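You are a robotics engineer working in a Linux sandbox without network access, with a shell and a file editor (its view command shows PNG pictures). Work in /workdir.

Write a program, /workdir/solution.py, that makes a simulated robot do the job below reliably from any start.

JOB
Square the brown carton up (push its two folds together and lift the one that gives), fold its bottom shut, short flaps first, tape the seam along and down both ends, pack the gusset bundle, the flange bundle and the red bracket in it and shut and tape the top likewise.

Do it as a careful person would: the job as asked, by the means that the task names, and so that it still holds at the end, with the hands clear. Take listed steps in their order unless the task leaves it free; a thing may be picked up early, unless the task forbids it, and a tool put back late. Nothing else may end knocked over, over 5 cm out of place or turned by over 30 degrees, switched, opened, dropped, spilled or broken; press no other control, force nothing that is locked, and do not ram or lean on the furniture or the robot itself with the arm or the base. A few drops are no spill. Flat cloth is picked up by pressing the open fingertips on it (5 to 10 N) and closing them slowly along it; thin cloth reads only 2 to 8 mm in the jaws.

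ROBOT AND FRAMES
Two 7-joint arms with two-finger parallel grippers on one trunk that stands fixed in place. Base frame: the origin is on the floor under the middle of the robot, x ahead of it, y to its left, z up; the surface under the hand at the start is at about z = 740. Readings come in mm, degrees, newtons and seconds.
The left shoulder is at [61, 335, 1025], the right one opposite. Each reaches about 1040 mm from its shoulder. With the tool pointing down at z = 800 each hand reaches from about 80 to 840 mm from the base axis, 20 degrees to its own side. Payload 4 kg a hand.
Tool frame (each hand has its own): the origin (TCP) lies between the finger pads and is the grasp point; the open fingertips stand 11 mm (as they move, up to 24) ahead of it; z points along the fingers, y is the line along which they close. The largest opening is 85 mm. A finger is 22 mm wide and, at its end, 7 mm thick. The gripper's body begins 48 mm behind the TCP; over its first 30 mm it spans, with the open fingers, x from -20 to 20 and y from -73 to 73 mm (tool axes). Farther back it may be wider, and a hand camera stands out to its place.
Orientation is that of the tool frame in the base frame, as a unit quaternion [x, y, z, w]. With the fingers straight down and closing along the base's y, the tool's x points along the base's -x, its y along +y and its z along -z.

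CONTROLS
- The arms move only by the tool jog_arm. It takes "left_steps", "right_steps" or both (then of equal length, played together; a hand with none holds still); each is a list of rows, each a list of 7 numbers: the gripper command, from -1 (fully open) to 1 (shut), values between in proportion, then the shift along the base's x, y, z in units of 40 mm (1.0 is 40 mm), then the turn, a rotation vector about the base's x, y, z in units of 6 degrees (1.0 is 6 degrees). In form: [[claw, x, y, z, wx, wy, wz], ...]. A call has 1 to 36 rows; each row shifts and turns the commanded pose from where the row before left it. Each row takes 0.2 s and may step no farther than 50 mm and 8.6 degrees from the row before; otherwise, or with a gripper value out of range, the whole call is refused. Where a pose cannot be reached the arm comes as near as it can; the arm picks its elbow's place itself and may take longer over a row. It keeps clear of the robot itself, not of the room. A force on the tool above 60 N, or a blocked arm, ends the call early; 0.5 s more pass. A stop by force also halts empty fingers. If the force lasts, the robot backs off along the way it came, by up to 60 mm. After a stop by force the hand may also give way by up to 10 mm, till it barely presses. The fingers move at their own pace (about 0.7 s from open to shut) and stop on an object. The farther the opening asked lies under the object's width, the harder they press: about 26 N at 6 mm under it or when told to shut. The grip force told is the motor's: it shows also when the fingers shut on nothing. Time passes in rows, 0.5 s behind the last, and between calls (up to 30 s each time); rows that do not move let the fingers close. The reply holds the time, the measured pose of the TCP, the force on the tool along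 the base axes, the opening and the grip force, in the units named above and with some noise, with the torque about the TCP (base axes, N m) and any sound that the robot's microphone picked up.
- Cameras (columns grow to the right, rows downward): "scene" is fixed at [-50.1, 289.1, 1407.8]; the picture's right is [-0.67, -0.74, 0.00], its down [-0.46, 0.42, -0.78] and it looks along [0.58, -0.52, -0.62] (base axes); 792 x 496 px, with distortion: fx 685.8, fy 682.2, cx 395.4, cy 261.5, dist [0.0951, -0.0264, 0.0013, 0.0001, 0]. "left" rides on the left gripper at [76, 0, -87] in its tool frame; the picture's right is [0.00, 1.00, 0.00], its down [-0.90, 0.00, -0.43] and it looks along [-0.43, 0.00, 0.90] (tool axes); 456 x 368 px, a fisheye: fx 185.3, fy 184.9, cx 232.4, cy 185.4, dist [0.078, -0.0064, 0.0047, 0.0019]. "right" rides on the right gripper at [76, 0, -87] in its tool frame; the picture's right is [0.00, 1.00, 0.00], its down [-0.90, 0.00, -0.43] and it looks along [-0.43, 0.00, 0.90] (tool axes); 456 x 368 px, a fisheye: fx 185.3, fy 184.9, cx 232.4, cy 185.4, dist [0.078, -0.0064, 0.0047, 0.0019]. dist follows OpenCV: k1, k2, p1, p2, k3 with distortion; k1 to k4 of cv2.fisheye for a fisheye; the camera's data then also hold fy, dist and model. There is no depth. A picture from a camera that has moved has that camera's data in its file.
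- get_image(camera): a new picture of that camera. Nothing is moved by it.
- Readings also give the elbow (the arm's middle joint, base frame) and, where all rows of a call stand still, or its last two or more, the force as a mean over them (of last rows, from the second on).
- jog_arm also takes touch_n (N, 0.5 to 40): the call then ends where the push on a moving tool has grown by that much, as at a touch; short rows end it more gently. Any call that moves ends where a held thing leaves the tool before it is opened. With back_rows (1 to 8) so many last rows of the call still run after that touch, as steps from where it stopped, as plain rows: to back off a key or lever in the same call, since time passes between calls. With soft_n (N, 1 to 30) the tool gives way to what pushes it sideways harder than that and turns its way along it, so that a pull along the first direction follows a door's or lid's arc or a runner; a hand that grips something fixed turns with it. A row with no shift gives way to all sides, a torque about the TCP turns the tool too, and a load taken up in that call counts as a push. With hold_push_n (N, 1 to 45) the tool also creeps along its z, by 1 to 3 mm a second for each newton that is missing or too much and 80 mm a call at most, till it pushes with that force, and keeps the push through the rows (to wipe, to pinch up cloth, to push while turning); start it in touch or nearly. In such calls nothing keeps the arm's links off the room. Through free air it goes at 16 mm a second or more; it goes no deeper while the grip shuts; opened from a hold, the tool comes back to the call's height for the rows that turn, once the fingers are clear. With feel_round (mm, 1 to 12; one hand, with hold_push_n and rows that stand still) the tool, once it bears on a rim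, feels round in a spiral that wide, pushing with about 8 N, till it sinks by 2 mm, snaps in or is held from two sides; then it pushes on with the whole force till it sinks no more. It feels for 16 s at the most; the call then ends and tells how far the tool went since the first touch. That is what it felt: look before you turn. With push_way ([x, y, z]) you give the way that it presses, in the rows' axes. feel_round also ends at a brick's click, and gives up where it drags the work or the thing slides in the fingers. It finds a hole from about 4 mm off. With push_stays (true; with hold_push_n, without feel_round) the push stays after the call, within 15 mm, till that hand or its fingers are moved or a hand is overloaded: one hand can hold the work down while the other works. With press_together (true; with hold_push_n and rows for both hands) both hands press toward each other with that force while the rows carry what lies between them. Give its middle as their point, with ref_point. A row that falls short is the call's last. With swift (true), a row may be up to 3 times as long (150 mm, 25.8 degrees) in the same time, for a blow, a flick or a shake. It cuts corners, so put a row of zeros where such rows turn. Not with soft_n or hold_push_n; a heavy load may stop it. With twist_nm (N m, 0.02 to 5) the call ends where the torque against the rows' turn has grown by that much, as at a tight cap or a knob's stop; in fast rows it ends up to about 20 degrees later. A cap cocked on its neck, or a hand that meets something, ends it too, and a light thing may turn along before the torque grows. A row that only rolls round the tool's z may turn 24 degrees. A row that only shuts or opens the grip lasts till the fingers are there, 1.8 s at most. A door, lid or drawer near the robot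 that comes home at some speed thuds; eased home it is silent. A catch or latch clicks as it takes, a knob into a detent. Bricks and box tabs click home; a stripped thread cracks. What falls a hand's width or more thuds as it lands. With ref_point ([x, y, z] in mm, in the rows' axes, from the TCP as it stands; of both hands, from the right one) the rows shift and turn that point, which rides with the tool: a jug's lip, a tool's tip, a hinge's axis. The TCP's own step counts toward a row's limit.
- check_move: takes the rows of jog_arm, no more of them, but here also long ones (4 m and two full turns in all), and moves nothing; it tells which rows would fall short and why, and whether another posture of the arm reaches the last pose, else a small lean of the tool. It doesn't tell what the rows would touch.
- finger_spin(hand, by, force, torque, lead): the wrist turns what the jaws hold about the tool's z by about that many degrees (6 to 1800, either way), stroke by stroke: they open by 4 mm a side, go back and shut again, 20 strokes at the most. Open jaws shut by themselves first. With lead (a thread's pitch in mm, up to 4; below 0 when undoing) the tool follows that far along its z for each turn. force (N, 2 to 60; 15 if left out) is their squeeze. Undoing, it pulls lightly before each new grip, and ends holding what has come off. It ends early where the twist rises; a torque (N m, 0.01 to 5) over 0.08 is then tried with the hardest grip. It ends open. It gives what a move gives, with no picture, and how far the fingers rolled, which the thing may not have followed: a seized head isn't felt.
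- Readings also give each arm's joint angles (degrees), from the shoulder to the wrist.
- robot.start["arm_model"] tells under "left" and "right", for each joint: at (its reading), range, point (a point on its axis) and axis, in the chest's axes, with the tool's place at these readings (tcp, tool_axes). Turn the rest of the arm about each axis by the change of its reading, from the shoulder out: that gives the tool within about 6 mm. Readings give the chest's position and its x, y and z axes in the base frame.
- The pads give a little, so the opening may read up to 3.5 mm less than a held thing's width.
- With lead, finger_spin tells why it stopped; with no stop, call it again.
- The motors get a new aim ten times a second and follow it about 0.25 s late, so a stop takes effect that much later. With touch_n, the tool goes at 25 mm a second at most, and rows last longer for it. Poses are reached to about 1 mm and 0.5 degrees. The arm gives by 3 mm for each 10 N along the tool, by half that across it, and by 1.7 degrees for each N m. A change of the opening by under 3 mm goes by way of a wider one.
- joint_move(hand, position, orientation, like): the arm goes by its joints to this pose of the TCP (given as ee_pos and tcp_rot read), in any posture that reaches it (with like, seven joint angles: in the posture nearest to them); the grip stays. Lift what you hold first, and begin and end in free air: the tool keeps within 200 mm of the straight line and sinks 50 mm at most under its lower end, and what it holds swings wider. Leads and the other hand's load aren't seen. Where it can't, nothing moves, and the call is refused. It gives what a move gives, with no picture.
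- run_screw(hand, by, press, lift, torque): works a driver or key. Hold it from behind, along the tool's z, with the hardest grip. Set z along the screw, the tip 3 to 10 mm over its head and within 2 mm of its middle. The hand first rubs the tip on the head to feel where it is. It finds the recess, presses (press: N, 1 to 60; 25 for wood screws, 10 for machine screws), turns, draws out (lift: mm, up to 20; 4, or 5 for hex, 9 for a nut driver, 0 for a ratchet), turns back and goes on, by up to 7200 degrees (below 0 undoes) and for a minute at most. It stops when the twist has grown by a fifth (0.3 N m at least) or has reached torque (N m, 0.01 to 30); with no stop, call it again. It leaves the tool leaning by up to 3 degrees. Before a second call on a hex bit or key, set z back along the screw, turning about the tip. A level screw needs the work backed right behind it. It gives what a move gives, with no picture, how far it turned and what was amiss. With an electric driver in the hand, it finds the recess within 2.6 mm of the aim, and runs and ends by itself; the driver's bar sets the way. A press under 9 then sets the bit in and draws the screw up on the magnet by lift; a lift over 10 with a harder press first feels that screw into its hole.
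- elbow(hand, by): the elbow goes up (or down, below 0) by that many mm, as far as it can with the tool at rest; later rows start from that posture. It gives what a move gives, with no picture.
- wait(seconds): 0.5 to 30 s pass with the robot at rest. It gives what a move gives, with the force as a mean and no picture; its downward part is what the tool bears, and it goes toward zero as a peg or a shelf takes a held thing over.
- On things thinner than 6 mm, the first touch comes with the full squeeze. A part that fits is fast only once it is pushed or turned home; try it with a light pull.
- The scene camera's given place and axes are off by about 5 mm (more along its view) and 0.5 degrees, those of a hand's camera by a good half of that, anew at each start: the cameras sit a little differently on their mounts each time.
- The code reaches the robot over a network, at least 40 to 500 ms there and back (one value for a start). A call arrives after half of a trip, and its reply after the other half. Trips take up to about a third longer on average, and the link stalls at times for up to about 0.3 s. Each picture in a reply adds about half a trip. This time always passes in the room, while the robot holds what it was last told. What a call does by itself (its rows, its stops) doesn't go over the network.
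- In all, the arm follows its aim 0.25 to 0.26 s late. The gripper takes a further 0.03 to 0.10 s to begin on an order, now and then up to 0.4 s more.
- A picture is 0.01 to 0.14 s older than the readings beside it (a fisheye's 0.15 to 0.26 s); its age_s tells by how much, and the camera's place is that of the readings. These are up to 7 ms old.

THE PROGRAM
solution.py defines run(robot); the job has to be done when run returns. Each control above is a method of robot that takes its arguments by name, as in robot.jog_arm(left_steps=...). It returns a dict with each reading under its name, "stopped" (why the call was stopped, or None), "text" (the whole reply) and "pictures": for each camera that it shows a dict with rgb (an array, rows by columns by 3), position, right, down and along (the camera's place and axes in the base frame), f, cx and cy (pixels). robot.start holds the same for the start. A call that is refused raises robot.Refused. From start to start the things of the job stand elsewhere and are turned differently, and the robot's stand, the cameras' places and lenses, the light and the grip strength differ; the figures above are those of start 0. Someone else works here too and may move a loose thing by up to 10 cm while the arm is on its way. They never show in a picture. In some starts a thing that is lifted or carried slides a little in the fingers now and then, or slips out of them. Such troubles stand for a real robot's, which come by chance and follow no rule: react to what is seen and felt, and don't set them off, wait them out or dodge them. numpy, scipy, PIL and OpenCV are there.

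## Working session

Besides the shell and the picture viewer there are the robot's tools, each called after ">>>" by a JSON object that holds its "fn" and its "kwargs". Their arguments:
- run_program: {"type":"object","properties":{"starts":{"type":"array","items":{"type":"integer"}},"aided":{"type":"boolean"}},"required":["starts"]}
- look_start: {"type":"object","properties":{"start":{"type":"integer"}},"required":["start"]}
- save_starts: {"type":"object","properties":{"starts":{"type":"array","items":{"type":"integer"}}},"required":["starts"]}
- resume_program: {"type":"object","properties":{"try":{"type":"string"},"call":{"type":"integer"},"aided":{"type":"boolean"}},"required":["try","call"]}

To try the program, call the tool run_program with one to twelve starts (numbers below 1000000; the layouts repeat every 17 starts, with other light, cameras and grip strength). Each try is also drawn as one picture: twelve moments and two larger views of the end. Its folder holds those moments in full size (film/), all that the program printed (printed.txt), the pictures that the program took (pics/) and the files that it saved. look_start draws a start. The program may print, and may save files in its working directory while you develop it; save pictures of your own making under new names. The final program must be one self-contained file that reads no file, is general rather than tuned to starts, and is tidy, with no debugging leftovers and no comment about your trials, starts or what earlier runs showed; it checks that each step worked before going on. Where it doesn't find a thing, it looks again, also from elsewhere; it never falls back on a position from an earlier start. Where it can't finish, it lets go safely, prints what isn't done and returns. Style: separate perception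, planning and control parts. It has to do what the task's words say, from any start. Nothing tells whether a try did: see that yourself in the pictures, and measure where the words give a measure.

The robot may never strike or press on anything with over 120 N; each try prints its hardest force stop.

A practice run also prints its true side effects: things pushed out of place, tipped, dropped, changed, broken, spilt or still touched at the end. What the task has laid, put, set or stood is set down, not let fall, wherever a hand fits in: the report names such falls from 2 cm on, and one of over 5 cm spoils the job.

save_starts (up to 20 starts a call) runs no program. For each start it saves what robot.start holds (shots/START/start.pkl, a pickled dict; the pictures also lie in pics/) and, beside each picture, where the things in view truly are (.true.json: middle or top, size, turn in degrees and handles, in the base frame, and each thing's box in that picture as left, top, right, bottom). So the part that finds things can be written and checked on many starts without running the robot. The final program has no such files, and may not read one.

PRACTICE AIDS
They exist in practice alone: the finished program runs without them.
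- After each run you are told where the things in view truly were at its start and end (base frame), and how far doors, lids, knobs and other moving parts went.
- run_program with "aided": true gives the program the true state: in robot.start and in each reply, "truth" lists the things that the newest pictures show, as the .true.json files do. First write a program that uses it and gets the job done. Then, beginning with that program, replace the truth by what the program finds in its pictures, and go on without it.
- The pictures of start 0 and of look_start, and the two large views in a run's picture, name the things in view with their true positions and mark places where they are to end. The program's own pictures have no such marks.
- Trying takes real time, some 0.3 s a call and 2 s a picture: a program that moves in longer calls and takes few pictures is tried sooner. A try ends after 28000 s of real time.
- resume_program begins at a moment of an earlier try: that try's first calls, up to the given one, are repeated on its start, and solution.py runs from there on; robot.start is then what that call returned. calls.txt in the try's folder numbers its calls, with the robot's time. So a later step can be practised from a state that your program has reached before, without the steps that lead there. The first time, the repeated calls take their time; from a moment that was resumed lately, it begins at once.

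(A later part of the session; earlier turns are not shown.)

>>> {"fn": "run_program", "kwargs": {"starts": [200,201,202,203,204,205,206,207,208,209,210,211]}}

```text
start 200: the program ran to its end; ended at 1077 s after 386 calls; force stops 0; side effects: none; picture: runs/079_start200/film.png
truly, at the start (base frame, mm): brown carton middle [414.0, -178.0, 742.0], turned -90.0 degrees; gusset bundle middle [397.0, 185.0, 754.0], turned -137.0 degrees; brown carton inside top [372.0, -178.0, 818.0], turned -90.0 degrees; flange bundle middle [461.0, 115.0, 757.0], turned -137.0 degrees; red bracket middle [526.0, 45.0, 763.0], turned -137.0 degrees; green goods tray middle [461.0, 115.0, 745.0], turned -137.0 degrees; brown carton back top flap middle [501.0, -328.0, 751.0], turned to 0.0 degrees (shut 90.0, open 0.0); brown carton back wall middle [415.0, -328.0, 751.0], turned to 178.0 degrees (shut 90.0, open 0.0); brown carton front top flap middle [500.0, -178.0, 742.0], turned to 0.0 degrees (shut 90.0, open 0.0); brown carton right top flap middle [497.0, -363.0, 744.0], turned to -0.0 degrees (shut 90.0, open 0.0); brown carton left top flap middle [496.0, -143.0, 748.0], turned to 0.0 degrees (shut 90.0, open 0.0); brown carton right wall middle [415.0, -363.0, 744.0], turned to 2.0 degrees (shut 90.0, open 0.0); brown carton left wall middle [414.0, -143.0, 748.0], turned to 2.0 degrees (shut 90.0, open 0.0); brown carton back bottom flap middle [328.0, -328.0, 751.0], turned to 0.0 degrees (shut 90.0, open 0.0); brown carton front bottom flap middle [328.0, -178.0, 742.0], turned to 0.0 degrees (shut 90.0, open 0.0); brown carton right bottom flap middle [332.0, -363.0, 744.0], turned to -0.0 degrees (shut 90.0, open 0.0)
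truly, at the end (base frame, mm): brown carton middle [475.0, -279.0, 790.0], turned -141.0 degrees; brown carton right top flap middle [369.0, -267.0, 834.0], turned to 90.0 degrees (shut 90.0, open 0.0); brown carton left top flap middle [483.0, -173.0, 834.0], turned to 90.0 degrees (shut 90.0, open 0.0); brown carton back top flap middle [401.0, -190.0, 838.0], turned to 90.3 degrees (shut 90.0, open 0.0); brown carton front top flap middle [450.0, -250.0, 838.0], turned to 90.3 degrees (shut 90.0, open 0.0); brown carton right wall middle [339.0, -291.0, 790.0], turned to 90.0 degrees (shut 90.0, open 0.0); brown carton left wall middle [512.0, -149.0, 790.0], turned to 90.0 degrees (shut 90.0, open 0.0); brown carton back wall middle [377.0, -160.0, 790.0], turned to 90.0 degrees (shut 90.0, open 0.0); carton leaflet middle [782.0, -171.0, 873.0], turned -95.0 degrees; green goods tray middle [461.0, 115.0, 745.0], turned -137.0 degrees
truly, parts that move: brown carton back top flap turns from 90 (shut) to 0 (open) degrees: 0 at the start, -0.9 to 90.3 on the way, 90.3 at the end; brown carton back wall turns from 90 (shut) to 0 (open) degrees: 178 at the start, 45 to 178 on the way, 90 at the end; brown carton front top flap turns from 90 (shut) to 0 (open) degrees: 0 at the start, -4.5 to 90.3 on the way, 90.3 at the end; brown carton right top flap turns from 90 (shut) to 0 (open) degrees: -0 at the start, -0 to 143.1 on the way, 90 at the end; brown carton left top flap turns from 90 (shut) to 0 (open) degrees: 0 at the start, 0 to 141.2 on the way, 90 at the end; brown carton right wall turns from 90 (shut) to 0 (open) degrees: 2 at the start, 2 to 135 on the way, 90 at the end; brown carton left wall turns from 90 (shut) to 0 (open) degrees: 2 at the start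, 2 to 135 on the way, 90 at the end; brown carton back bottom flap turns from 90 (shut) to 0 (open) degrees: 0 at the start, 0 to 90.7 on the way, 90 at the end
Not yet done: turn it over.
The carton is packed, shut and taped.

start 201: the program ran to its end; ended at 1021 s after 374 calls; force stops 0; side effects: none; picture: runs/079_start201/film.png
truly, at the start (base frame, mm): brown carton middle [488.0, -124.0, 742.0], turned -75.0 degrees; gusset bundle middle [370.0, 203.0, 754.0], turned -87.0 degrees; brown carton inside top [448.0, -135.0, 818.0], turned -75.0 degrees; flange bundle middle [465.0, 207.0, 757.0], turned -87.0 degrees; red bracket middle [560.0, 211.0, 763.0], turned -87.0 degrees; brown carton back wall middle [527.0, -269.0, 751.0], turned to 178.0 degrees (shut 90.0, open 0.0); brown carton back bottom flap middle [444.0, -291.0, 751.0], turned to 0.0 degrees (shut 90.0, open 0.0); brown carton back top flap middle [610.0, -246.0, 751.0], turned to 0.0 degrees (shut 90.0, open 0.0); brown carton front bottom flap middle [405.0, -146.0, 742.0], turned to 0.0 degrees (shut 90.0, open 0.0); brown carton front top flap middle [572.0, -101.0, 742.0], turned to 0.0 degrees (shut 90.0, open 0.0); brown carton left wall middle [479.0, -90.0, 748.0], turned to 2.0 degrees (shut 90.0, open 0.0); red tape gun middle [482.0, -471.0, 769.0], turned -6.0 degrees; brown carton left bottom flap middle [400.0, -111.0, 748.0], turned to 0.0 degrees (shut 90.0, open 0.0); brown carton left top flap middle [559.0, -69.0, 748.0], turned to 0.0 degrees (shut 90.0, open 0.0); green goods tray middle [465.0, 207.0, 745.0], turned -87.0 degrees; carton leaflet middle [836.0, -70.0, 873.0], turned -83.0 degrees
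truly, at the end (base frame, mm): brown carton middle [475.0, -281.0, 790.0], turned -141.0 degrees; brown carton right top flap middle [369.0, -268.0, 834.0], turned to 90.0 degrees (shut 90.0, open 0.0); brown carton left top flap middle [483.0, -174.0, 834.0], turned to 90.0 degrees (shut 90.0, open 0.0); brown carton back top flap middle [401.0, -191.0, 838.0], turned to 90.3 degrees (shut 90.0, open 0.0); brown carton front top flap middle [450.0, -251.0, 838.0], turned to 90.3 degrees (shut 90.0, open 0.0); brown carton right wall middle [339.0, -292.0, 790.0], turned to 90.1 degrees (shut 90.0, open 0.0); brown carton left wall middle [512.0, -150.0, 790.0], turned to 90.1 degrees (shut 90.0, open 0.0); brown carton back wall middle [377.0, -162.0, 790.0], turned to 89.9 degrees (shut 90.0, open 0.0); red tape gun middle [471.0, -481.0, 769.0], turned -8.0 degrees; carton leaflet middle [836.0, -70.0, 873.0], turned -83.0 degrees
truly, parts that move: brown carton back wall turns from 90 (shut) to 0 (open) degrees: 178 at the start, 45 to 178 on the way, 89.9 at the end; brown carton back bottom flap turns from 90 (shut) to 0 (open) degrees: 0 at the start, 0 to 90.7 on the way, 90 at the end; brown carton back top flap turns from 90 (shut) to 0 (open) degrees: 0 at the start, -0.3 to 90.3 on the way, 90.3 at the end; brown carton front bottom flap turns from 90 (shut) to 0 (open) degrees: 0 at the start, 0 to 90.7 on the way, 90 at the end; brown carton front top flap turns from 90 (shut) to 0 (open) degrees: 0 at the start, -3.4 to 90.3 on the way, 90.3 at the end; brown carton left wall turns from 90 (shut) to 0 (open) degrees: 2 at the start, 2 to 135 on the way, 90.1 at the end; brown carton left bottom flap turns from 90 (shut) to 0 (open) degrees: 0 at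 the start, 0 to 157.7 on the way, 89.7 at the end; brown carton left top flap turns from 90 (shut) to 0 (open) degrees: 0 at the start, 0 to 142.7 on the way, 90 at the end
The carton is packed, shut and taped.

start 202: the program ran to its end; ended at 989 s after 371 calls; force stops 0; side effects: none; picture: runs/079_start202/film.png
truly, at the start (base frame, mm): brown carton middle [441.0, -180.0, 742.0], turned -90.0 degrees; gusset bundle middle [406.0, 61.0, 754.0], turned -56.0 degrees; brown carton inside top [398.0, -180.0, 818.0], turned -90.0 degrees; flange bundle middle [485.0, 114.0, 757.0], turned -56.0 degrees; red bracket middle [564.0, 168.0, 763.0], turned -56.0 degrees; green goods tray middle [485.0, 114.0, 745.0], turned -56.0 degrees; brown carton back wall middle [441.0, -330.0, 751.0], turned to 178.0 degrees (shut 90.0, open 0.0); brown carton back top flap middle [527.0, -330.0, 751.0], turned to 0.0 degrees (shut 90.0, open 0.0); brown carton front top flap middle [527.0, -180.0, 742.0], turned to 0.0 degrees (shut 90.0, open 0.0); brown carton back bottom flap middle [354.0, -330.0, 751.0], turned to 0.0 degrees (shut 90.0, open 0.0); brown carton left wall middle [441.0, -145.0, 748.0], turned to 2.0 degrees (shut 90.0, open 0.0); brown carton left top flap middle [523.0, -145.0, 748.0], turned to 0.0 degrees (shut 90.0, open 0.0); brown carton front bottom flap middle [354.0, -180.0, 742.0], turned to 0.0 degrees (shut 90.0, open 0.0); brown carton left bottom flap middle [358.0, -145.0, 748.0], turned to 0.0 degrees (shut 90.0, open 0.0); carton leaflet middle [810.0, -255.0, 873.0], turned -90.0 degrees; red tape gun middle [480.0, -594.0, 769.0], turned 0.0 degrees
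truly, at the end (base frame, mm): brown carton middle [476.0, -280.0, 790.0], turned -141.0 degrees; brown carton right top flap middle [371.0, -267.0, 834.0], turned to 90.0 degrees (shut 90.0, open 0.0); brown carton left top flap middle [485.0, -174.0, 834.0], turned to 90.0 degrees (shut 90.0, open 0.0); brown carton back top flap middle [403.0, -191.0, 838.0], turned to 90.3 degrees (shut 90.0, open 0.0); brown carton front top flap middle [452.0, -250.0, 838.0], turned to 90.3 degrees (shut 90.0, open 0.0); brown carton right wall middle [341.0, -291.0, 790.0], turned to 90.0 degrees (shut 90.0, open 0.0); brown carton left wall middle [514.0, -150.0, 790.0], turned to 90.0 degrees (shut 90.0, open 0.0); brown carton back wall middle [379.0, -161.0, 790.0], turned to 90.0 degrees (shut 90.0, open 0.0); green goods tray middle [485.0, 114.0, 745.0], turned -56.0 degrees; carton leaflet middle [810.0, -255.0, 873.0], turned -90.0 degrees
truly, parts that move: brown carton back wall turns from 90 (shut) to 0 (open) degrees: 178 at the start, 45 to 178 on the way, 90 at the end; brown carton back top flap turns from 90 (shut) to 0 (open) degrees: 0 at the start, -0.2 to 90.3 on the way, 90.3 at the end; brown carton front top flap turns from 90 (shut) to 0 (open) degrees: 0 at the start, -2.6 to 90.3 on the way, 90.3 at the end; brown carton back bottom flap turns from 90 (shut) to 0 (open) degrees: 0 at the start, 0 to 90.8 on the way, 90 at the end; brown carton left wall turns from 90 (shut) to 0 (open) degrees: 2 at the start, 2 to 135 on the way, 90 at the end; brown carton left top flap turns from 90 (shut) to 0 (open) degrees: 0 at the start, 0 to 142.6 on the way, 90 at the end; brown carton front bottom flap turns from 90 (shut) to 0 (open) degrees: 0 at the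 start, 0 to 90.8 on the way, 90 at the end; brown carton left bottom flap turns from 90 (shut) to 0 (open) degrees: 0 at the start, 0 to 158.7 on the way, 89.7 at the end
The carton is packed, shut and taped.

start 203: the program ran to its end; ended at 1001 s after 384 calls; force stops 0; side effects: none; picture: runs/079_start203/film.png
truly, at the start (base frame, mm): brown carton middle [396.0, -166.0, 742.0], turned -109.0 degrees; gusset bundle middle [680.0, 191.0, 754.0], turned 90.0 degrees; brown carton inside top [356.0, -152.0, 818.0], turned -109.0 degrees; flange bundle middle [585.0, 191.0, 757.0], turned 90.0 degrees; red bracket middle [490.0, 191.0, 763.0], turned 90.0 degrees; brown carton back top flap middle [427.0, -336.0, 751.0], turned to 0.0 degrees (shut 90.0, open 0.0); brown carton front top flap middle [477.0, -194.0, 742.0], turned to 0.0 degrees (shut 90.0, open 0.0); brown carton left top flap middle [485.0, -160.0, 748.0], turned to 0.0 degrees (shut 90.0, open 0.0); brown carton back wall middle [346.0, -307.0, 751.0], turned to 178.0 degrees (shut 90.0, open 0.0); carton leaflet middle [732.0, -152.0, 873.0], turned -95.0 degrees; brown carton left wall middle [407.0, -133.0, 748.0], turned to 2.0 degrees (shut 90.0, open 0.0); red tape gun middle [482.0, -548.0, 769.0], turned -14.0 degrees; green goods tray middle [585.0, 191.0, 745.0], turned 90.0 degrees; brown carton back bottom flap middle [265.0, -279.0, 751.0], turned to 0.0 degrees (shut 90.0, open 0.0); brown carton front bottom flap middle [314.0, -137.0, 742.0], turned to 0.0 degrees (shut 90.0, open 0.0); brown carton left bottom flap middle [329.0, -105.0, 748.0], turned to 0.0 degrees (shut 90.0, open 0.0)
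truly, at the end (base frame, mm): brown carton middle [475.0, -280.0, 790.0], turned -141.0 degrees; brown carton right top flap middle [369.0, -267.0, 834.0], turned to 90.0 degrees (shut 90.0, open 0.0); brown carton left top flap middle [483.0, -175.0, 834.0], turned to 90.0 degrees (shut 90.0, open 0.0); brown carton back top flap middle [401.0, -191.0, 838.0], turned to 90.3 degrees (shut 90.0, open 0.0); brown carton front top flap middle [451.0, -251.0, 838.0], turned to 90.3 degrees (shut 90.0, open 0.0); brown carton right wall middle [339.0, -291.0, 790.0], turned to 89.5 degrees (shut 90.0, open 0.0); brown carton left wall middle [513.0, -150.0, 790.0], turned to 89.5 degrees (shut 90.0, open 0.0); brown carton back wall middle [377.0, -162.0, 790.0], turned to 90.5 degrees (shut 90.0, open 0.0); carton leaflet middle [732.0, -152.0, 873.0], turned -95.0 degrees; brown carton back bottom flap middle [401.0, -191.0, 742.0], turned to 90.0 degrees (shut 90.0, open 0.0); red tape gun middle [479.0, -541.0, 769.0], turned -14.0 degrees
truly, parts that move: brown carton back top flap turns from 90 (shut) to 0 (open) degrees: 0 at the start, -1.1 to 90.3 on the way, 90.3 at the end; brown carton front top flap turns from 90 (shut) to 0 (open) degrees: 0 at the start, -2.3 to 90.3 on the way, 90.3 at the end; brown carton left top flap turns from 90 (shut) to 0 (open) degrees: 0 at the start, 0 to 142.6 on the way, 90 at the end; brown carton back wall turns from 90 (shut) to 0 (open) degrees: 178 at the start, 45 to 178 on the way, 90.5 at the end; brown carton left wall turns from 90 (shut) to 0 (open) degrees: 2 at the start, 2 to 135 on the way, 89.5 at the end; brown carton back bottom flap turns from 90 (shut) to 0 (open) degrees: 0 at the start, 0 to 90.8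 on the way, 90 at the end; brown carton front bottom flap turns from 90 (shut) to 0 (open) degrees: 0 at the start, 0 to 90.8 on the way, 90 at the end; brown carton left bottom flap turns from 90 (shut) to 0 (open) degrees: 0 at the start, 0 to 158 on the way, 89.7 at the end
The carton is packed, shut and taped.

start 204: the program ran to its end; ended at 1168 s after 379 calls; force stops 0; side effects: none; picture: runs/079_start204/film.png
truly, at the start (base frame, mm): brown carton middle [462.0, -197.0, 742.0], turned -69.0 degrees; gusset bundle middle [494.0, 88.0, 754.0], turned -97.0 degrees; brown carton inside top [423.0, -212.0, 818.0], turned -69.0 degrees; flange bundle middle [588.0, 76.0, 757.0], turned -97.0 degrees; red bracket middle [682.0, 63.0, 763.0], turned -97.0 degrees; brown carton back wall middle [516.0, -337.0, 751.0], turned to 178.0 degrees (shut 90.0, open 0.0); brown carton back bottom flap middle [436.0, -368.0, 751.0], turned to 0.0 degrees (shut 90.0, open 0.0); brown carton back top flap middle [597.0, -306.0, 751.0], turned to 0.0 degrees (shut 90.0, open 0.0); green goods tray middle [588.0, 76.0, 745.0], turned -97.0 degrees; brown carton front bottom flap middle [382.0, -228.0, 742.0], turned to 0.0 degrees (shut 90.0, open 0.0); brown carton front top flap middle [542.0, -166.0, 742.0], turned to 0.0 degrees (shut 90.0, open 0.0); brown carton left wall middle [449.0, -164.0, 748.0], turned to 2.0 degrees (shut 90.0, open 0.0); carton leaflet middle [795.0, -274.0, 873.0], turned -86.0 degrees; brown carton left bottom flap middle [372.0, -194.0, 748.0], turned to 0.0 degrees (shut 90.0, open 0.0); brown carton left top flap middle [526.0, -135.0, 748.0], turned to 0.0 degrees (shut 90.0, open 0.0); red tape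 gun middle [535.0, -674.0, 769.0], turned 18.0 degrees
truly, at the end (base frame, mm): brown carton middle [476.0, -281.0, 790.0], turned -140.0 degrees; brown carton right top flap middle [371.0, -269.0, 834.0], turned to 90.0 degrees (shut 90.0, open 0.0); brown carton left top flap middle [484.0, -175.0, 834.0], turned to 90.0 degrees (shut 90.0, open 0.0); brown carton back top flap middle [403.0, -192.0, 838.0], turned to 90.3 degrees (shut 90.0, open 0.0); brown carton front top flap middle [452.0, -252.0, 838.0], turned to 90.3 degrees (shut 90.0, open 0.0); brown carton right wall middle [341.0, -293.0, 790.0], turned to 90.1 degrees (shut 90.0, open 0.0); brown carton left wall middle [514.0, -151.0, 790.0], turned to 90.1 degrees (shut 90.0, open 0.0); brown carton back wall middle [379.0, -163.0, 790.0], turned to 89.9 degrees (shut 90.0, open 0.0); brown carton back bottom flap middle [403.0, -192.0, 742.0], turned to 90.0 degrees (shut 90.0, open 0.0); green goods tray middle [588.0, 76.0, 745.0], turned -97.0 degrees; carton leaflet middle [795.0, -274.0, 873.0], turned -86.0 degrees
truly, parts that move: brown carton back wall turns from 90 (shut) to 0 (open) degrees: 178 at the start, 45 to 178 on the way, 89.9 at the end; brown carton back bottom flap turns from 90 (shut) to 0 (open) degrees: 0 at the start, 0 to 90.7 on the way, 90 at the end; brown carton back top flap turns from 90 (shut) to 0 (open) degrees: 0 at the start, -0.5 to 90.3 on the way, 90.3 at the end; brown carton front bottom flap turns from 90 (shut) to 0 (open) degrees: 0 at the start, 0 to 90.7 on the way, 90 at the end; brown carton front top flap turns from 90 (shut) to 0 (open) degrees: 0 at the start, -2.9 to 90.3 on the way, 90.3 at the end; brown carton left wall turns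 from 90 (shut) to 0 (open) degrees: 2 at the start, 2 to 135 on the way, 90.1 at the end; brown carton left bottom flap turns from 90 (shut) to 0 (open) degrees: 0 at the start, 0 to 159.5 on the way, 89.7 at the end; brown carton left top flap turns from 90 (shut) to 0 (open) degrees: 0 at the start, 0 to 143.9 on the way, 90 at the end
The carton is packed, shut and taped.

start 205: the program ran to its end; ended at 2671 s after 1184 calls; force stops 0; side effects: none; picture: runs/079_start205/film.png
truly, at the start (base frame, mm): gusset bundle middle [311.0, 7.0, 754.0], turned -89.0 degrees; brown carton inside top [323.0, -200.0, 818.0], turned -97.0 degrees; flange bundle middle [406.0, 8.0, 757.0], turned -89.0 degrees; red bracket middle [501.0, 9.0, 763.0], turned -89.0 degrees; green goods tray middle [406.0, 8.0, 745.0], turned -89.0 degrees; red tape gun middle [452.0, -542.0, 769.0], turned -12.0 degrees; brown carton back top flap middle [434.0, -364.0, 751.0], turned to 0.0 degrees (shut 90.0, open 0.0); brown carton right top flap middle [426.0, -398.0, 744.0], turned to -0.0 degrees (shut 90.0, open 0.0); brown carton back wall middle [348.0, -354.0, 751.0], turned to 178.0 degrees (shut 90.0, open 0.0); brown carton right wall middle [344.0, -389.0, 744.0], turned to 2.0 degrees (shut 90.0, open 0.0); brown carton left wall middle [369.0, -170.0, 748.0], turned to 2.0 degrees (shut 90.0, open 0.0); brown carton left bottom flap middle [287.0, -160.0, 748.0], turned to 0.0 degrees (shut 90.0, open 0.0); brown carton left top flap middle [451.0, -179.0, 748.0], turned to 0.0 degrees (shut 90.0, open 0.0); brown carton right bottom flap middle [262.0, -379.0, 744.0], turned to -0.0 degrees (shut 90.0, open 0.0); brown carton back bottom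 flap middle [262.0, -344.0, 751.0], turned to 0.0 degrees (shut 90.0, open 0.0); brown carton front bottom flap middle [280.0, -195.0, 742.0], turned to 0.0 degrees (shut 90.0, open 0.0)
truly, at the end (base frame, mm): brown carton middle [519.0, -200.0, 790.0], turned -91.0 degrees; gusset bundle middle [446.0, -259.0, 756.0], turned 0.0 degrees; brown carton inside top [442.0, -199.0, 748.0], turned -91.0 degrees; flange bundle middle [422.0, -143.0, 759.0], turned 0.0 degrees; red bracket middle [419.0, -204.0, 761.0], turned -1.0 degrees; brown carton back top flap middle [396.0, -200.0, 861.0], turned to 53.3 degrees (shut 90.0, open 0.0); brown carton front top flap middle [488.0, -200.0, 861.0], turned to 53.2 degrees (shut 90.0, open 0.0); brown carton right top flap middle [441.0, -274.0, 836.0], turned to 87.5 degrees (shut 90.0, open 0.0); brown carton left top flap middle [443.0, -126.0, 836.0], turned to 87.5 degrees (shut 90.0, open 0.0); brown carton back wall middle [365.0, -200.0, 790.0], turned to 90.5 degrees (shut 90.0, open 0.0); brown carton right wall middle [441.0, -312.0, 790.0], turned to 89.5 degrees (shut 90.0, open 0.0); brown carton back bottom flap middle [403.0, -200.0, 742.0], turned to 90.0 degrees (shut 90.0, open 0.0); brown carton right bottom flap middle [441.0, -274.0, 745.0], turned to 89.7 degrees (shut 90.0, open 0.0); brown carton front bottom flap middle [481.0, -200.0, 742.0], turned to 90.0 degrees (shut 90.0, open 0.0); brown carton left bottom flap middle [443.0, -126.0, 745.0], turned to 89.7 degrees (shut 90.0, open 0.0); green goods tray middle [406.0, 8.0, 745.0], turned -89.0 degrees
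truly, parts that move: brown carton back top flap turns from 90 (shut) to 0 (open) degrees: 0 at the start, -0.5 to 90.3 on the way, 53.3 at the end; brown carton right top flap turns from 90 (shut) to 0 (open) degrees: -0 at the start, -0 to 142.6 on the way, 87.5 at the end; brown carton back wall turns from 90 (shut) to 0 (open) degrees: 178 at the start, 45 to 178 on the way, 90.5 at the end; brown carton right wall turns from 90 (shut) to 0 (open) degrees: 2 at the start, 2 to 135 on the way, 89.5 at the end; brown carton left wall turns from 90 (shut) to 0 (open) degrees: 2 at the start, 2 to 135 on the way, 89.5 at the end; brown carton left bottom flap turns from 90 (shut) to 0 (open) degrees: 0 at the start, 0 to 160 on the way, 89.7 at the end; brown carton left top flap turns from 90 (shut) to 0 (open) degrees: 0 at the start, 0 to 141.4 on the way, 87.5 at the end; brown carton right bottom flap turns from 90 (shut) to 0 (open) degrees: -0 at the start, -0 to 159.7 on the way, 89.7 at the end
Not yet done: stand it bottom up.
Trying to tape the bottom: a hand was stopped (stopped in row 18 (right hand): the held thing left the tool; the commanded pose is now the measured one).
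Trying to put the tape gun back after the bottom: the tape gun does not come to lie as it lay.
Not yet done: put the tape gun back after the bottom.
Trying to put the tape gun back after the bottom: the tape gun does not come to lie as it lay.
Not yet done: put the tape gun back after the bottom.
Trying to put the tape gun back after the bottom: the tape gun does not come to lie as it lay.
Not yet done: put the tape gun back after the bottom.
Trying to put the tape gun back after the bottom: the tape gun does not come to lie as it lay.
Not yet done: put the tape gun back after the bottom.
Trying to put the tape gun back after the bottom: the tape gun does not come to lie as it lay.
Not yet done: put the tape gun back after the bottom.
Trying to put the tape gun back after the bottom: the tape gun does not come to lie as it lay.
Not yet done: put the tape gun back after the bottom.
Trying to put the tape gun back after the bottom: the tape gun does not come to lie as it lay.
Not yet done: put the tape gun back after the bottom.
Trying to tape the top: the tape gun does not come to lie as it lay.
Not yet done: tape the top.
Trying to tape the top: the tape gun does not come to lie as it lay.
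Not yet done: tape the top.
Trying to tape the top: the tape gun does not come to lie as it lay.
Not yet done: tape the top.
Trying to tape the top: the tape gun does not come to lie as it lay.
Not yet done: tape the top.
Trying to tape the top: the tape gun does not come to lie as it lay.
Not yet done: tape the top.
Trying to tape the top: the tape gun does not come to lie as it lay.
Not yet done: tape the top.
Trying to tape the top: the tape gun does not come to lie as it lay.
Not yet done: tape the top.
Not done: put the tape gun back after the bottom, tape the top, put the tape gun back after the top.

start 206: the program ran to its end; ended at 1010 s after 382 calls; force stops 0; side effects: none; picture: runs/079_start206/film.png
truly, at the start (base frame, mm): brown carton middle [411.0, -141.0, 742.0], turned -89.0 degrees; gusset bundle middle [633.0, 238.0, 754.0], turned 133.0 degrees; brown carton inside top [368.0, -142.0, 818.0], turned -89.0 degrees; flange bundle middle [563.0, 174.0, 757.0], turned 133.0 degrees; red bracket middle [493.0, 109.0, 763.0], turned 133.0 degrees; brown carton back top flap middle [500.0, -289.0, 751.0], turned to 0.0 degrees (shut 90.0, open 0.0); green goods tray middle [563.0, 174.0, 745.0], turned 133.0 degrees; brown carton back wall middle [414.0, -291.0, 751.0], turned to 178.0 degrees (shut 90.0, open 0.0); brown carton front top flap middle [497.0, -139.0, 742.0], turned to 0.0 degrees (shut 90.0, open 0.0); brown carton right top flap middle [497.0, -324.0, 744.0], turned to -0.0 degrees (shut 90.0, open 0.0); brown carton left top flap middle [492.0, -104.0, 748.0], turned to 0.0 degrees (shut 90.0, open 0.0); brown carton right wall middle [415.0, -326.0, 744.0], turned to 2.0 degrees (shut 90.0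, open 0.0); brown carton left wall middle [410.0, -106.0, 748.0], turned to 2.0 degrees (shut 90.0, open 0.0); brown carton back bottom flap middle [328.0, -293.0, 751.0], turned to 0.0 degrees (shut 90.0, open 0.0); brown carton front bottom flap middle [324.0, -143.0, 742.0], turned to 0.0 degrees (shut 90.0, open 0.0); brown carton right bottom flap middle [332.0, -328.0, 744.0], turned to -0.0 degrees (shut 90.0, open 0.0)
truly, at the end (base frame, mm): brown carton middle [478.0, -280.0, 790.0], turned -141.0 degrees; brown carton right top flap middle [373.0, -267.0, 834.0], turned to 90.0 degrees (shut 90.0, open 0.0); brown carton left top flap middle [486.0, -173.0, 834.0], turned to 90.0 degrees (shut 90.0, open 0.0); brown carton back top flap middle [405.0, -190.0, 838.0], turned to 90.3 degrees (shut 90.0, open 0.0); brown carton front top flap middle [454.0, -250.0, 838.0], turned to 90.3 degrees (shut 90.0, open 0.0); brown carton right wall middle [343.0, -291.0, 790.0], turned to 90.3 degrees (shut 90.0, open 0.0); brown carton left wall middle [516.0, -149.0, 790.0], turned to 90.3 degrees (shut 90.0, open 0.0); brown carton back wall middle [381.0, -160.0, 790.0], turned to 89.7 degrees (shut 90.0, open 0.0); carton leaflet middle [857.0, -141.0, 873.0], turned -90.0 degrees; green goods tray middle [563.0, 174.0, 745.0], turned 133.0 degrees; red tape gun middle [524.0, -533.0, 769.0], turned -28.0 degrees
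truly, parts that move: brown carton back top flap turns from 90 (shut) to 0 (open) degrees: 0 at the start, -0.2 to 90.3 on the way, 90.3 at the end; brown carton back wall turns from 90 (shut) to 0 (open) degrees: 178 at the start, 45 to 178 on the way, 89.7 at the end; brown carton front top flap turns from 90 (shut) to 0 (open) degrees: 0 at the start, -3.2 to 90.3 on the way, 90.3 at the end; brown carton right top flap turns from 90 (shut) to 0 (open) degrees: -0 at the start, -0 to 141.5 on the way, 90 at the end; brown carton left top flap turns from 90 (shut) to 0 (open) degrees: 0 at the start, 0 to 144.8 on the way, 90 at the end; brown carton right wall turns from 90 (shut) to 0 (open) degrees: 2 at the start, 2 to 135 on the way, 90.3 at the end; brown carton left wall turns from 90 (shut) to 0 (open) degrees: 2 at the start, 2 to 135 on the way, 90.3 at the end; brown carton back bottom flap turns from 90 (shut) to 0 (open) degrees: 0 at the start, 0 to 90.7 on the way, 90 at the end
The carton is packed, shut and taped.

start 207: the program ran to its end; ended at 1002 s after 372 calls; force stops 0; side effects: none; picture: runs/079_start207/film.png
truly, at the start (base frame, mm): brown carton middle [408.0, -134.0, 742.0], turned -112.0 degrees; gusset bundle middle [585.0, 104.0, 754.0], turned 91.0 degrees; brown carton inside top [369.0, -118.0, 818.0], turned -112.0 degrees; flange bundle middle [490.0, 102.0, 757.0], turned 91.0 degrees; red bracket middle [395.0, 100.0, 763.0], turned 91.0 degrees; brown carton back top flap middle [433.0, -305.0, 751.0], turned to 0.0 degrees (shut 90.0, open 0.0); brown carton front top flap middle [488.0, -166.0, 742.0], turned to 0.0 degrees (shut 90.0, open 0.0); carton leaflet middle [699.0,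 -201.0, 873.0], turned -88.0 degrees; brown carton left top flap middle [498.0, -132.0, 748.0], turned to 0.0 degrees (shut 90.0, open 0.0); green goods tray middle [490.0, 102.0, 745.0], turned 91.0 degrees; brown carton back wall middle [352.0, -273.0, 751.0], turned to 178.0 degrees (shut 90.0, open 0.0); brown carton left wall middle [421.0, -101.0, 748.0], turned to 2.0 degrees (shut 90.0, open 0.0); brown carton back bottom flap middle [272.0, -241.0, 751.0], turned to 0.0 degrees (shut 90.0, open 0.0); brown carton front bottom flap middle [328.0, -102.0, 742.0], turned to 0.0 degrees (shut 90.0, open 0.0); brown carton right bottom flap middle [263.0, -275.0, 744.0], turned to -0.0 degrees (shut 90.0, open 0.0); brown carton left bottom flap middle [344.0, -71.0, 748.0], turned to 0.0 degrees (shut 90.0, open 0.0)
truly, at the end (base frame, mm): brown carton middle [476.0, -281.0, 790.0], turned -141.0 degrees; brown carton left top flap middle [484.0, -175.0, 834.0], turned to 90.0 degrees (shut 90.0, open 0.0); brown carton right top flap middle [370.0, -268.0, 834.0], turned to 90.0 degrees (shut 90.0, open 0.0); brown carton back top flap middle [403.0, -192.0, 838.0], turned to 90.3 degrees (shut 90.0, open 0.0); brown carton front top flap middle [452.0, -251.0, 838.0], turned to 90.3 degrees (shut 90.0, open 0.0); brown carton left wall middle [514.0, -150.0, 790.0], turned to 89.9 degrees (shut 90.0, open 0.0); brown carton right wall middle [341.0, -292.0, 790.0], turned to 89.9 degrees (shut 90.0, open 0.0); brown carton back wall middle [378.0, -162.0, 790.0], turned to 90.1 degrees (shut 90.0, open 0.0); carton leaflet middle [699.0, -201.0, 873.0], turned -88.0 degrees; green goods tray middle [490.0, 102.0, 745.0], turned 91.0 degrees; red tape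 gun middle [458.0, -514.0, 769.0], turned -5.0 degrees
truly, parts that move: brown carton back top flap turns from 90 (shut) to 0 (open) degrees: 0 at the start, -0.5 to 90.3 on the way, 90.3 at the end; brown carton front top flap turns from 90 (shut) to 0 (open) degrees: 0 at the start, -3.5 to 90.3 on the way, 90.3 at the end; brown carton left top flap turns from 90 (shut) to 0 (open) degrees: 0 at the start, 0 to 141.7 on the way, 90 at the end; brown carton back wall turns from 90 (shut) to 0 (open) degrees: 178 at the start, 45 to 178 on the way, 90.1 at the end; brown carton left wall turns from 90 (shut) to 0 (open) degrees: 2 at the start, 2 to 135 on the way, 89.9 at the end; brown carton back bottom flap turns from 90 (shut) to 0 (open) degrees: 0 at the start, 0 to 90.8 on the way, 90 at the end; brown carton front bottom flap turns from 90 (shut) to 0 (open) degrees: 0 at the start, 0 to 90.8 on the way, 90 at the end; brown carton right bottom flap turns from 90 (shut) to 0 (open) degrees: -0 at the start, -0 to 161.2 on the way, 89.7 at the end
The carton is packed, shut and taped.

start 208: the program ran to its end; ended at 994 s after 380 calls; force stops 0; side effects: none; picture: runs/079_start208/film.png
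truly, at the start (base frame, mm): brown carton middle [424.0, -170.0, 742.0], turned -66.0 degrees; gusset bundle middle [382.0, 123.0, 754.0], turned -60.0 degrees; brown carton inside top [386.0, -187.0, 818.0], turned -66.0 degrees; flange bundle middle [464.0, 171.0, 757.0], turned -60.0 degrees; red bracket middle [547.0, 218.0, 763.0], turned -60.0 degrees; brown carton back wall middle [485.0, -307.0, 751.0], turned to 178.0 degrees (shut 90.0, open 0.0); brown carton back top flap middle [564.0, -273.0, 751.0], turned to 0.0 degrees (shut 90.0, open 0.0); brown carton back bottom flap middle [405.0, -342.0, 751.0], turned to 0.0 degrees (shut 90.0, open 0.0); brown carton left wall middle [410.0, -138.0, 748.0], turned to 2.0 degrees (shut 90.0, open 0.0); brown carton front top flap middle [503.0, -135.0, 742.0], turned to 0.0 degrees (shut 90.0, open 0.0); brown carton front bottom flap middle [345.0, -205.0, 742.0], turned to 0.0 degrees (shut 90.0, open 0.0); brown carton left top flap middle [486.0, -105.0, 748.0], turned to 0.0 degrees (shut 90.0, open 0.0); brown carton left bottom flap middle [335.0, -171.0, 748.0], turned to 0.0 degrees (shut 90.0, open 0.0); green goods tray middle [464.0, 171.0, 745.0], turned -60.0 degrees; red tape gun middle [476.0, -530.0, 769.0], turned -8.0 degrees; carton leaflet middle [800.0, -234.0, 873.0], turned -96.0 degrees
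truly, at the end (base frame, mm): brown carton middle [475.0, -277.0, 790.0], turned -141.0 degrees; brown carton right top flap middle [368.0, -263.0, 834.0], turned to 90.0 degrees (shut 90.0, open 0.0); brown carton left top flap middle [484.0, -172.0, 834.0], turned to 90.0 degrees (shut 90.0, open 0.0); brown carton back top flap middle [401.0, -188.0, 838.0], turned to 90.3 degrees (shut 90.0, open 0.0); brown carton front top flap middle [451.0, -247.0, 838.0], turned to 90.2 degrees (shut 90.0, open 0.0); brown carton right wall middle [338.0, -287.0, 790.0], turned to 89.0 degrees (shut 90.0, open 0.0); brown carton left wall middle [513.0, -148.0, 790.0], turned to 89.0 degrees (shut 90.0, open 0.0); brown carton back wall middle [377.0, -158.0, 790.0], turned to 91.0 degrees (shut 90.0, open 0.0); carton leaflet middle [800.0, -234.0, 873.0], turned -96.0 degrees; red tape gun middle [469.0, -528.0, 769.0], turned -7.0 degrees; green goods tray middle [464.0, 171.0, 745.0], turned -60.0 degrees
truly, parts that move: brown carton back wall turns from 90 (shut) to 0 (open) degrees: 178 at the start, 45 to 178 on the way, 91 at the end; brown carton back top flap turns from 90 (shut) to 0 (open) degrees: 0 at the start, -0.4 to 90.3 on the way, 90.3 at the end; brown carton back bottom flap turns from 90 (shut) to 0 (open) degrees: 0 at the start, 0 to 90.6 on the way, 90 at the end; brown carton left wall turns from 90 (shut) to 0 (open) degrees: 2 at the start, 2 to 135 on the way, 89 at the end; brown carton front top flap turns from 90 (shut) to 0 (open) degrees: 0 at the start, -4.2 to 90.3 on the way, 90.2 at the end; brown carton front bottom flap turns from 90 (shut) to 0 (open) degrees: 0 at the start, 0 to 90.8 on the way, 90 at the end; brown carton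 left top flap turns from 90 (shut) to 0 (open) degrees: 0 at the start, 0 to 144.5 on the way, 90 at the end; brown carton left bottom flap turns from 90 (shut) to 0 (open) degrees: 0 at the start, 0 to 158.7 on the way, 89.7 at the end
The carton is packed, shut and taped.

start 209: the program ran to its end; ended at 1099 s after 416 calls; force stops 0; side effects: none; picture: runs/079_start209/film.png
truly, at the start (base frame, mm): brown carton middle [491.0, -170.0, 742.0], turned -108.0 degrees; gusset bundle middle [555.0, 228.0, 754.0], turned 137.0 degrees; brown carton inside top [451.0, -157.0, 818.0], turned -108.0 degrees; flange bundle middle [491.0, 158.0, 757.0], turned 137.0 degrees; red bracket middle [427.0, 88.0, 763.0], turned 137.0 degrees; brown carton back wall middle [443.0, -312.0, 751.0], turned to 178.0 degrees (shut 90.0, open 0.0); green goods tray middle [491.0, 158.0, 745.0], turned 137.0 degrees; brown carton back top flap middle [525.0, -339.0, 751.0], turned to 0.0 degrees (shut 90.0, open 0.0); brown carton left wall middle [502.0, -137.0, 748.0], turned to 2.0 degrees (shut 90.0, open 0.0); brown carton front top flap middle [573.0, -197.0, 742.0], turned to 0.0 degrees (shut 90.0, open 0.0); brown carton left top flap middle [580.0, -163.0, 748.0], turned to 0.0 degrees (shut 90.0, open 0.0); brown carton right wall middle [432.0, -346.0, 744.0], turned to 2.0 degrees (shut 90.0, open 0.0); brown carton back bottom flap middle [361.0, -285.0, 751.0], turned to 0.0 degrees (shut 90.0, open 0.0); brown carton front bottom flap middle [409.0, -142.0, 742.0], turned to 0.0 degrees (shut 90.0, open 0.0); brown carton left bottom flap middle [424.0, -110.0, 748.0], turned to 0.0 degrees (shut 90.0, open 0.0); brown carton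 right top flap middle [510.0, -371.0, 744.0], turned to -0.0 degrees (shut 90.0, open 0.0)
truly, at the end (base frame, mm): brown carton middle [474.0, -282.0, 790.0], turned -141.0 degrees; brown carton left top flap middle [483.0, -177.0, 834.0], turned to 90.0 degrees (shut 90.0, open 0.0); brown carton right top flap middle [367.0, -268.0, 834.0], turned to 90.0 degrees (shut 90.0, open 0.0); brown carton back top flap middle [399.0, -193.0, 838.0], turned to 90.3 degrees (shut 90.0, open 0.0); brown carton front top flap middle [450.0, -252.0, 838.0], turned to 90.3 degrees (shut 90.0, open 0.0); brown carton right wall middle [337.0, -293.0, 790.0], turned to 88.9 degrees (shut 90.0, open 0.0); brown carton left wall middle [512.0, -153.0, 790.0], turned to 88.9 degrees (shut 90.0, open 0.0); brown carton back wall middle [376.0, -164.0, 790.0], turned to 91.1 degrees (shut 90.0, open 0.0); red tape gun middle [446.0, -505.0, 769.0], turned -16.0 degrees; carton leaflet middle [787.0, -269.0, 873.0], turned -82.0 degrees; green goods tray middle [491.0, 158.0, 745.0], turned 137.0 degrees
truly, parts that move: brown carton back wall turns from 90 (shut) to 0 (open) degrees: 178 at the start, 45 to 178 on the way, 91.1 at the end; brown carton back top flap turns from 90 (shut) to 0 (open) degrees: 0 at the start, -0.4 to 90.3 on the way, 90.3 at the end; brown carton left wall turns from 90 (shut) to 0 (open) degrees: 2 at the start, 2 to 135 on the way, 88.9 at the end; brown carton front top flap turns from 90 (shut) to 0 (open) degrees: 0 at the start, -2.8 to 90.3 on the way, 90.3 at the end; brown carton left top flap turns from 90 (shut) to 0 (open) degrees: 0 at the start, 0 to 140.7 on the way, 90 at the end; brown carton right wall turns from 90 (shut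) to 0 (open) degrees: 2 at the start, 2 to 135 on the way, 88.9 at the end; brown carton back bottom flap turns from 90 (shut) to 0 (open) degrees: 0 at the start, 0 to 90.6 on the way, 90 at the end; brown carton front bottom flap turns from 90 (shut) to 0 (open) degrees: 0 at the start, 0 to 90.5 on the way, 90 at the end
Not yet done: turn it over.
Not yet done: turn it over.
The carton is packed, shut and taped.

start 210: the program ran to its end; ended at 979 s after 373 calls; force stops 0; side effects: none; picture: runs/079_start210/film.png
truly, at the start (base frame, mm): brown carton middle [416.0, -200.0, 742.0], turned -99.0 degrees; gusset bundle middle [538.0, 181.0, 754.0], turned 147.0 degrees; brown carton inside top [374.0, -194.0, 818.0], turned -99.0 degrees; flange bundle middle [485.0, 102.0, 757.0], turned 147.0 degrees; red bracket middle [433.0, 22.0, 763.0], turned 147.0 degrees; green goods tray middle [485.0, 102.0, 745.0], turned 147.0 degrees; brown carton back top flap middle [479.0, -361.0, 751.0], turned to 0.0 degrees (shut 90.0, open 0.0); brown carton back wall middle [394.0, -348.0, 751.0], turned to 178.0 degrees (shut 90.0, open 0.0); brown carton front top flap middle [501.0, -213.0, 742.0], turned to 0.0 degrees (shut 90.0, open 0.0); brown carton right top flap middle [470.0, -395.0, 744.0], turned to -0.0 degrees (shut 90.0, open 0.0); brown carton left top flap middle [503.0, -178.0, 748.0], turned to 0.0 degrees (shut 90.0, open 0.0); brown carton right wall middle [388.0, -383.0, 744.0], turned to 2.0 degrees (shut 90.0, open 0.0); brown carton left wall middle [421.0, -165.0, 748.0], turned to 2.0 degrees (shut 90.0, open 0.0); brown carton back bottom flap middle [308.0, -335.0, 751.0], turned to 0.0 degrees (shut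 90.0, open 0.0); brown carton front bottom flap middle [331.0, -187.0, 742.0], turned to 0.0 degrees (shut 90.0, open 0.0); brown carton right bottom flap middle [307.0, -371.0, 744.0], turned to -0.0 degrees (shut 90.0, open 0.0)
truly, at the end (base frame, mm): brown carton middle [475.0, -281.0, 790.0], turned -140.0 degrees; brown carton left top flap middle [483.0, -174.0, 834.0], turned to 90.0 degrees (shut 90.0, open 0.0); brown carton right top flap middle [369.0, -268.0, 834.0], turned to 90.0 degrees (shut 90.0, open 0.0); brown carton back top flap middle [402.0, -191.0, 838.0], turned to 90.3 degrees (shut 90.0, open 0.0); brown carton front top flap middle [450.0, -251.0, 838.0], turned to 90.3 degrees (shut 90.0, open 0.0); brown carton left wall middle [512.0, -150.0, 790.0], turned to 90.2 degrees (shut 90.0, open 0.0); brown carton right wall middle [340.0, -292.0, 790.0], turned to 90.2 degrees (shut 90.0, open 0.0); brown carton back wall middle [377.0, -162.0, 790.0], turned to 89.8 degrees (shut 90.0, open 0.0); green goods tray middle [485.0, 101.0, 745.0], turned 147.0 degrees; carton leaflet middle [796.0, -260.0, 873.0], turned -89.0 degrees; red tape gun middle [457.0, -570.0, 769.0], turned -24.0 degrees
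truly, parts that move: brown carton back top flap turns from 90 (shut) to 0 (open) degrees: 0 at the start, 0 to 90.4 on the way, 90.3 at the end; brown carton back wall turns from 90 (shut) to 0 (open) degrees: 178 at the start, 45 to 178 on the way, 89.8 at the end; brown carton front top flap turns from 90 (shut) to 0 (open) degrees: 0 at the start, -1.5 to 90.4 on the way, 90.3 at the end; brown carton right top flap turns from 90 (shut) to 0 (open) degrees: -0 at the start, -0 to 143.6 on the way, 90 at the end; brown carton left top flap turns from 90 (shut) to 0 (open) degrees: 0 at the start, 0 to 142.8 on the way, 90 at the end; brown carton right wall turns from 90 (shut) to 0 (open) degrees: 2 at the start, 2 to 135 on the way, 90.2 at the end; brown carton left wall turns from 90 (shut) to 0 (open) degrees: 2 at the start, 2 to 135 on the way, 90.2 at the end; brown carton back bottom flap turns from 90 (shut) to 0 (open) degrees: 0 at the start, 0 to 90.7 on the way, 90 at the end
The carton is packed, shut and taped.

start 211: the program ran to its end; ended at 1078 s after 375 calls; force stops 0; side effects: none; picture: runs/079_start211/film.png
truly, at the start (base frame, mm): brown carton middle [493.0, -79.0, 742.0], turned -66.0 degrees; gusset bundle middle [508.0, 214.0, 754.0], turned -106.0 degrees; brown carton inside top [455.0, -97.0, 818.0], turned -66.0 degrees; flange bundle middle [599.0, 189.0, 757.0], turned -106.0 degrees; red bracket middle [691.0, 163.0, 763.0], turned -106.0 degrees; brown carton back wall middle [555.0, -216.0, 751.0], turned to 178.0 degrees (shut 90.0, open 0.0); brown carton back bottom flap middle [477.0, -251.0, 751.0], turned to 0.0 degrees (shut 90.0, open 0.0); brown carton right wall middle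 [570.0, -248.0, 744.0], turned to 2.0 degrees (shut 90.0, open 0.0); brown carton right bottom flap middle [495.0, -282.0, 744.0], turned to -0.0 degrees (shut 90.0, open 0.0); brown carton back top flap middle [634.0, -180.0, 751.0], turned to 0.0 degrees (shut 90.0, open 0.0); brown carton front bottom flap middle [415.0, -115.0, 742.0], turned to 0.0 degrees (shut 90.0, open 0.0); brown carton left wall middle [479.0, -47.0, 748.0], turned to 2.0 degrees (shut 90.0, open 0.0); brown carton right top flap middle [645.0, -214.0, 744.0], turned to -0.0 degrees (shut 90.0, open 0.0); brown carton left bottom flap middle [404.0, -81.0, 748.0], turned to 0.0 degrees (shut 90.0, open 0.0); brown carton front top flap middle [572.0, -44.0, 742.0], turned to 0.0 degrees (shut 90.0, open 0.0); brown carton left top flap middle [554.0, -13.0, 748.0], turned to 0.0 degrees (shut 90.0, open 0.0)
truly, at the end (base frame, mm): brown carton middle [475.0, -280.0, 790.0], turned -141.0 degrees; brown carton right top flap middle [370.0, -267.0, 834.0], turned to 90.0 degrees (shut 90.0, open 0.0); brown carton left top flap middle [483.0, -173.0, 834.0], turned to 90.0 degrees (shut 90.0, open 0.0); brown carton back top flap middle [402.0, -190.0, 838.0], turned to 90.3 degrees (shut 90.0, open 0.0); brown carton front top flap middle [451.0, -250.0, 838.0], turned to 90.2 degrees (shut 90.0, open 0.0); brown carton right wall middle [340.0, -291.0, 790.0], turned to 90.1 degrees (shut 90.0, open 0.0); brown carton left wall middle [513.0, -149.0, 790.0], turned to 90.1 degrees (shut 90.0, open 0.0); brown carton back wall middle [378.0, -161.0, 790.0], turned to 89.9 degrees (shut 90.0, open 0.0); red tape gun middle [564.0, -509.0, 769.0], turned 21.0 degrees
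truly, parts that move: brown carton back wall turns from 90 (shut) to 0 (open) degrees: 178 at the start, 45 to 178 on the way, 89.9 at the end; brown carton back bottom flap turns from 90 (shut) to 0 (open) degrees: 0 at the start, 0 to 90.7 on the way, 90 at the end; brown carton right wall turns from 90 (shut) to 0 (open) degrees: 2 at the start, 2 to 135 on the way, 90.1 at the end; brown carton right bottom flap turns from 90 (shut) to 0 (open) degrees: -0 at the start, -0 to 158.2 on the way, 89.7 at the end; brown carton back top flap turns from 90 (shut) to 0 (open) degrees: 0 at the start, -0.1 to 90.3 on the way, 90.3 at the end; brown carton front bottom flap turns from 90 (shut) to 0 (open) degrees: 0 at the start, 0 to 90.8 on the way, 90 at the end; brown carton left wall turns from 90 (shut) to 0 (open) degrees: 2 at the start, 2 to 135 on the way, 90.1 at the end; brown carton right top flap turns from 90 (shut) to 0 (open) degrees: -0 at the start, -0 to 141.2 on the way, 90 at the end
The carton is packed, shut and taped.
```

```bash
cd /workdir; md5sum solution.py; ls runs | tail -20; ls runs/079_start200 runs/079_start200/film
```

```text
9a291972a4b013ba0bd9809d0873e915  solution.py
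074_start119
074_start123
074_start133
074_start75
075_start106
076_start106
077_start123
078_start106
079_start200
079_start201
079_start202
079_start203
079_start204
079_start205
079_start206
079_start207
079_start208
079_start209
079_start210
079_start211
runs/079_start200:
calls.txt
film
film.png
pics
printed.txt
solution.py

runs/079_start200/film:
00_0s.png
01_42s.png
02_69s.png
03_118s.png
04_178s.png
05_268s.png
06_338s.png
07_470s.png
08_581s.png
09_800s.png
10_938s.png
11_1077s.png
```

```bash
cd /workdir; for n in 200 201 202 203 204 205 206 207 208 209 210 211; do echo "== $n"; cat runs/079_start$n/printed.txt | head -30; wc -l runs/079_start$n/calls.txt; done
```

```text
== 200
Not yet done: turn it over.
The carton is packed, shut and taped.
386 runs/079_start200/calls.txt
== 201
The carton is packed, shut and taped.
374 runs/079_start201/calls.txt
== 202
The carton is packed, shut and taped.
371 runs/079_start202/calls.txt
== 203
The carton is packed, shut and taped.
384 runs/079_start203/calls.txt
== 204
The carton is packed, shut and taped.
379 runs/079_start204/calls.txt
== 205
Not yet done: stand it bottom up.
Trying to tape the bottom: a hand was stopped (stopped in row 18 (right hand): the held thing left the tool; the commanded pose is now the measured one).
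Trying to put the tape gun back after the bottom: the tape gun does not come to lie as it lay.
Not yet done: put the tape gun back after the bottom.
Trying to put the tape gun back after the bottom: the tape gun does not come to lie as it lay.
Not yet done: put the tape gun back after the bottom.
Trying to put the tape gun back after the bottom: the tape gun does not come to lie as it lay.
Not yet done: put the tape gun back after the bottom.
Trying to put the tape gun back after the bottom: the tape gun does not come to lie as it lay.
Not yet done: put the tape gun back after the bottom.
Trying to put the tape gun back after the bottom: the tape gun does not come to lie as it lay.
Not yet done: put the tape gun back after the bottom.
Trying to put the tape gun back after the bottom: the tape gun does not come to lie as it lay.
Not yet done: put the tape gun back after the bottom.
Trying to put the tape gun back after the bottom: the tape gun does not come to lie as it lay.
Not yet done: put the tape gun back after the bottom.
Trying to tape the top: the tape gun does not come to lie as it lay.
Not yet done: tape the top.
Trying to tape the top: the tape gun does not come to lie as it lay.
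Not yet done: tape the top.
Trying to tape the top: the tape gun does not come to lie as it lay.
Not yet done: tape the top.
Trying to tape the top: the tape gun does not come to lie as it lay.
Not yet done: tape the top.
Trying to tape the top: the tape gun does not come to lie as it lay.
Not yet done: tape the top.
Trying to tape the top: the tape gun does not come to lie as it lay.
Not yet done: tape the top.
Trying to tape the top: the tape gun does not come to lie as it lay.
Not yet done: tape the top.
1183 runs/079_start205/calls.txt
== 206
The carton is packed, shut and taped.
382 runs/079_start206/calls.txt
== 207
The carton is packed, shut and taped.
372 runs/079_start207/calls.txt
== 208
The carton is packed, shut and taped.
380 runs/079_start208/calls.txt
== 209
Not yet done: turn it over.
Not yet done: turn it over.
The carton is packed, shut and taped.
416 runs/079_start209/calls.txt
== 210
The carton is packed, shut and taped.
373 runs/079_start210/calls.txt
== 211
The carton is packed, shut and taped.
375 runs/079_start211/calls.txt
```

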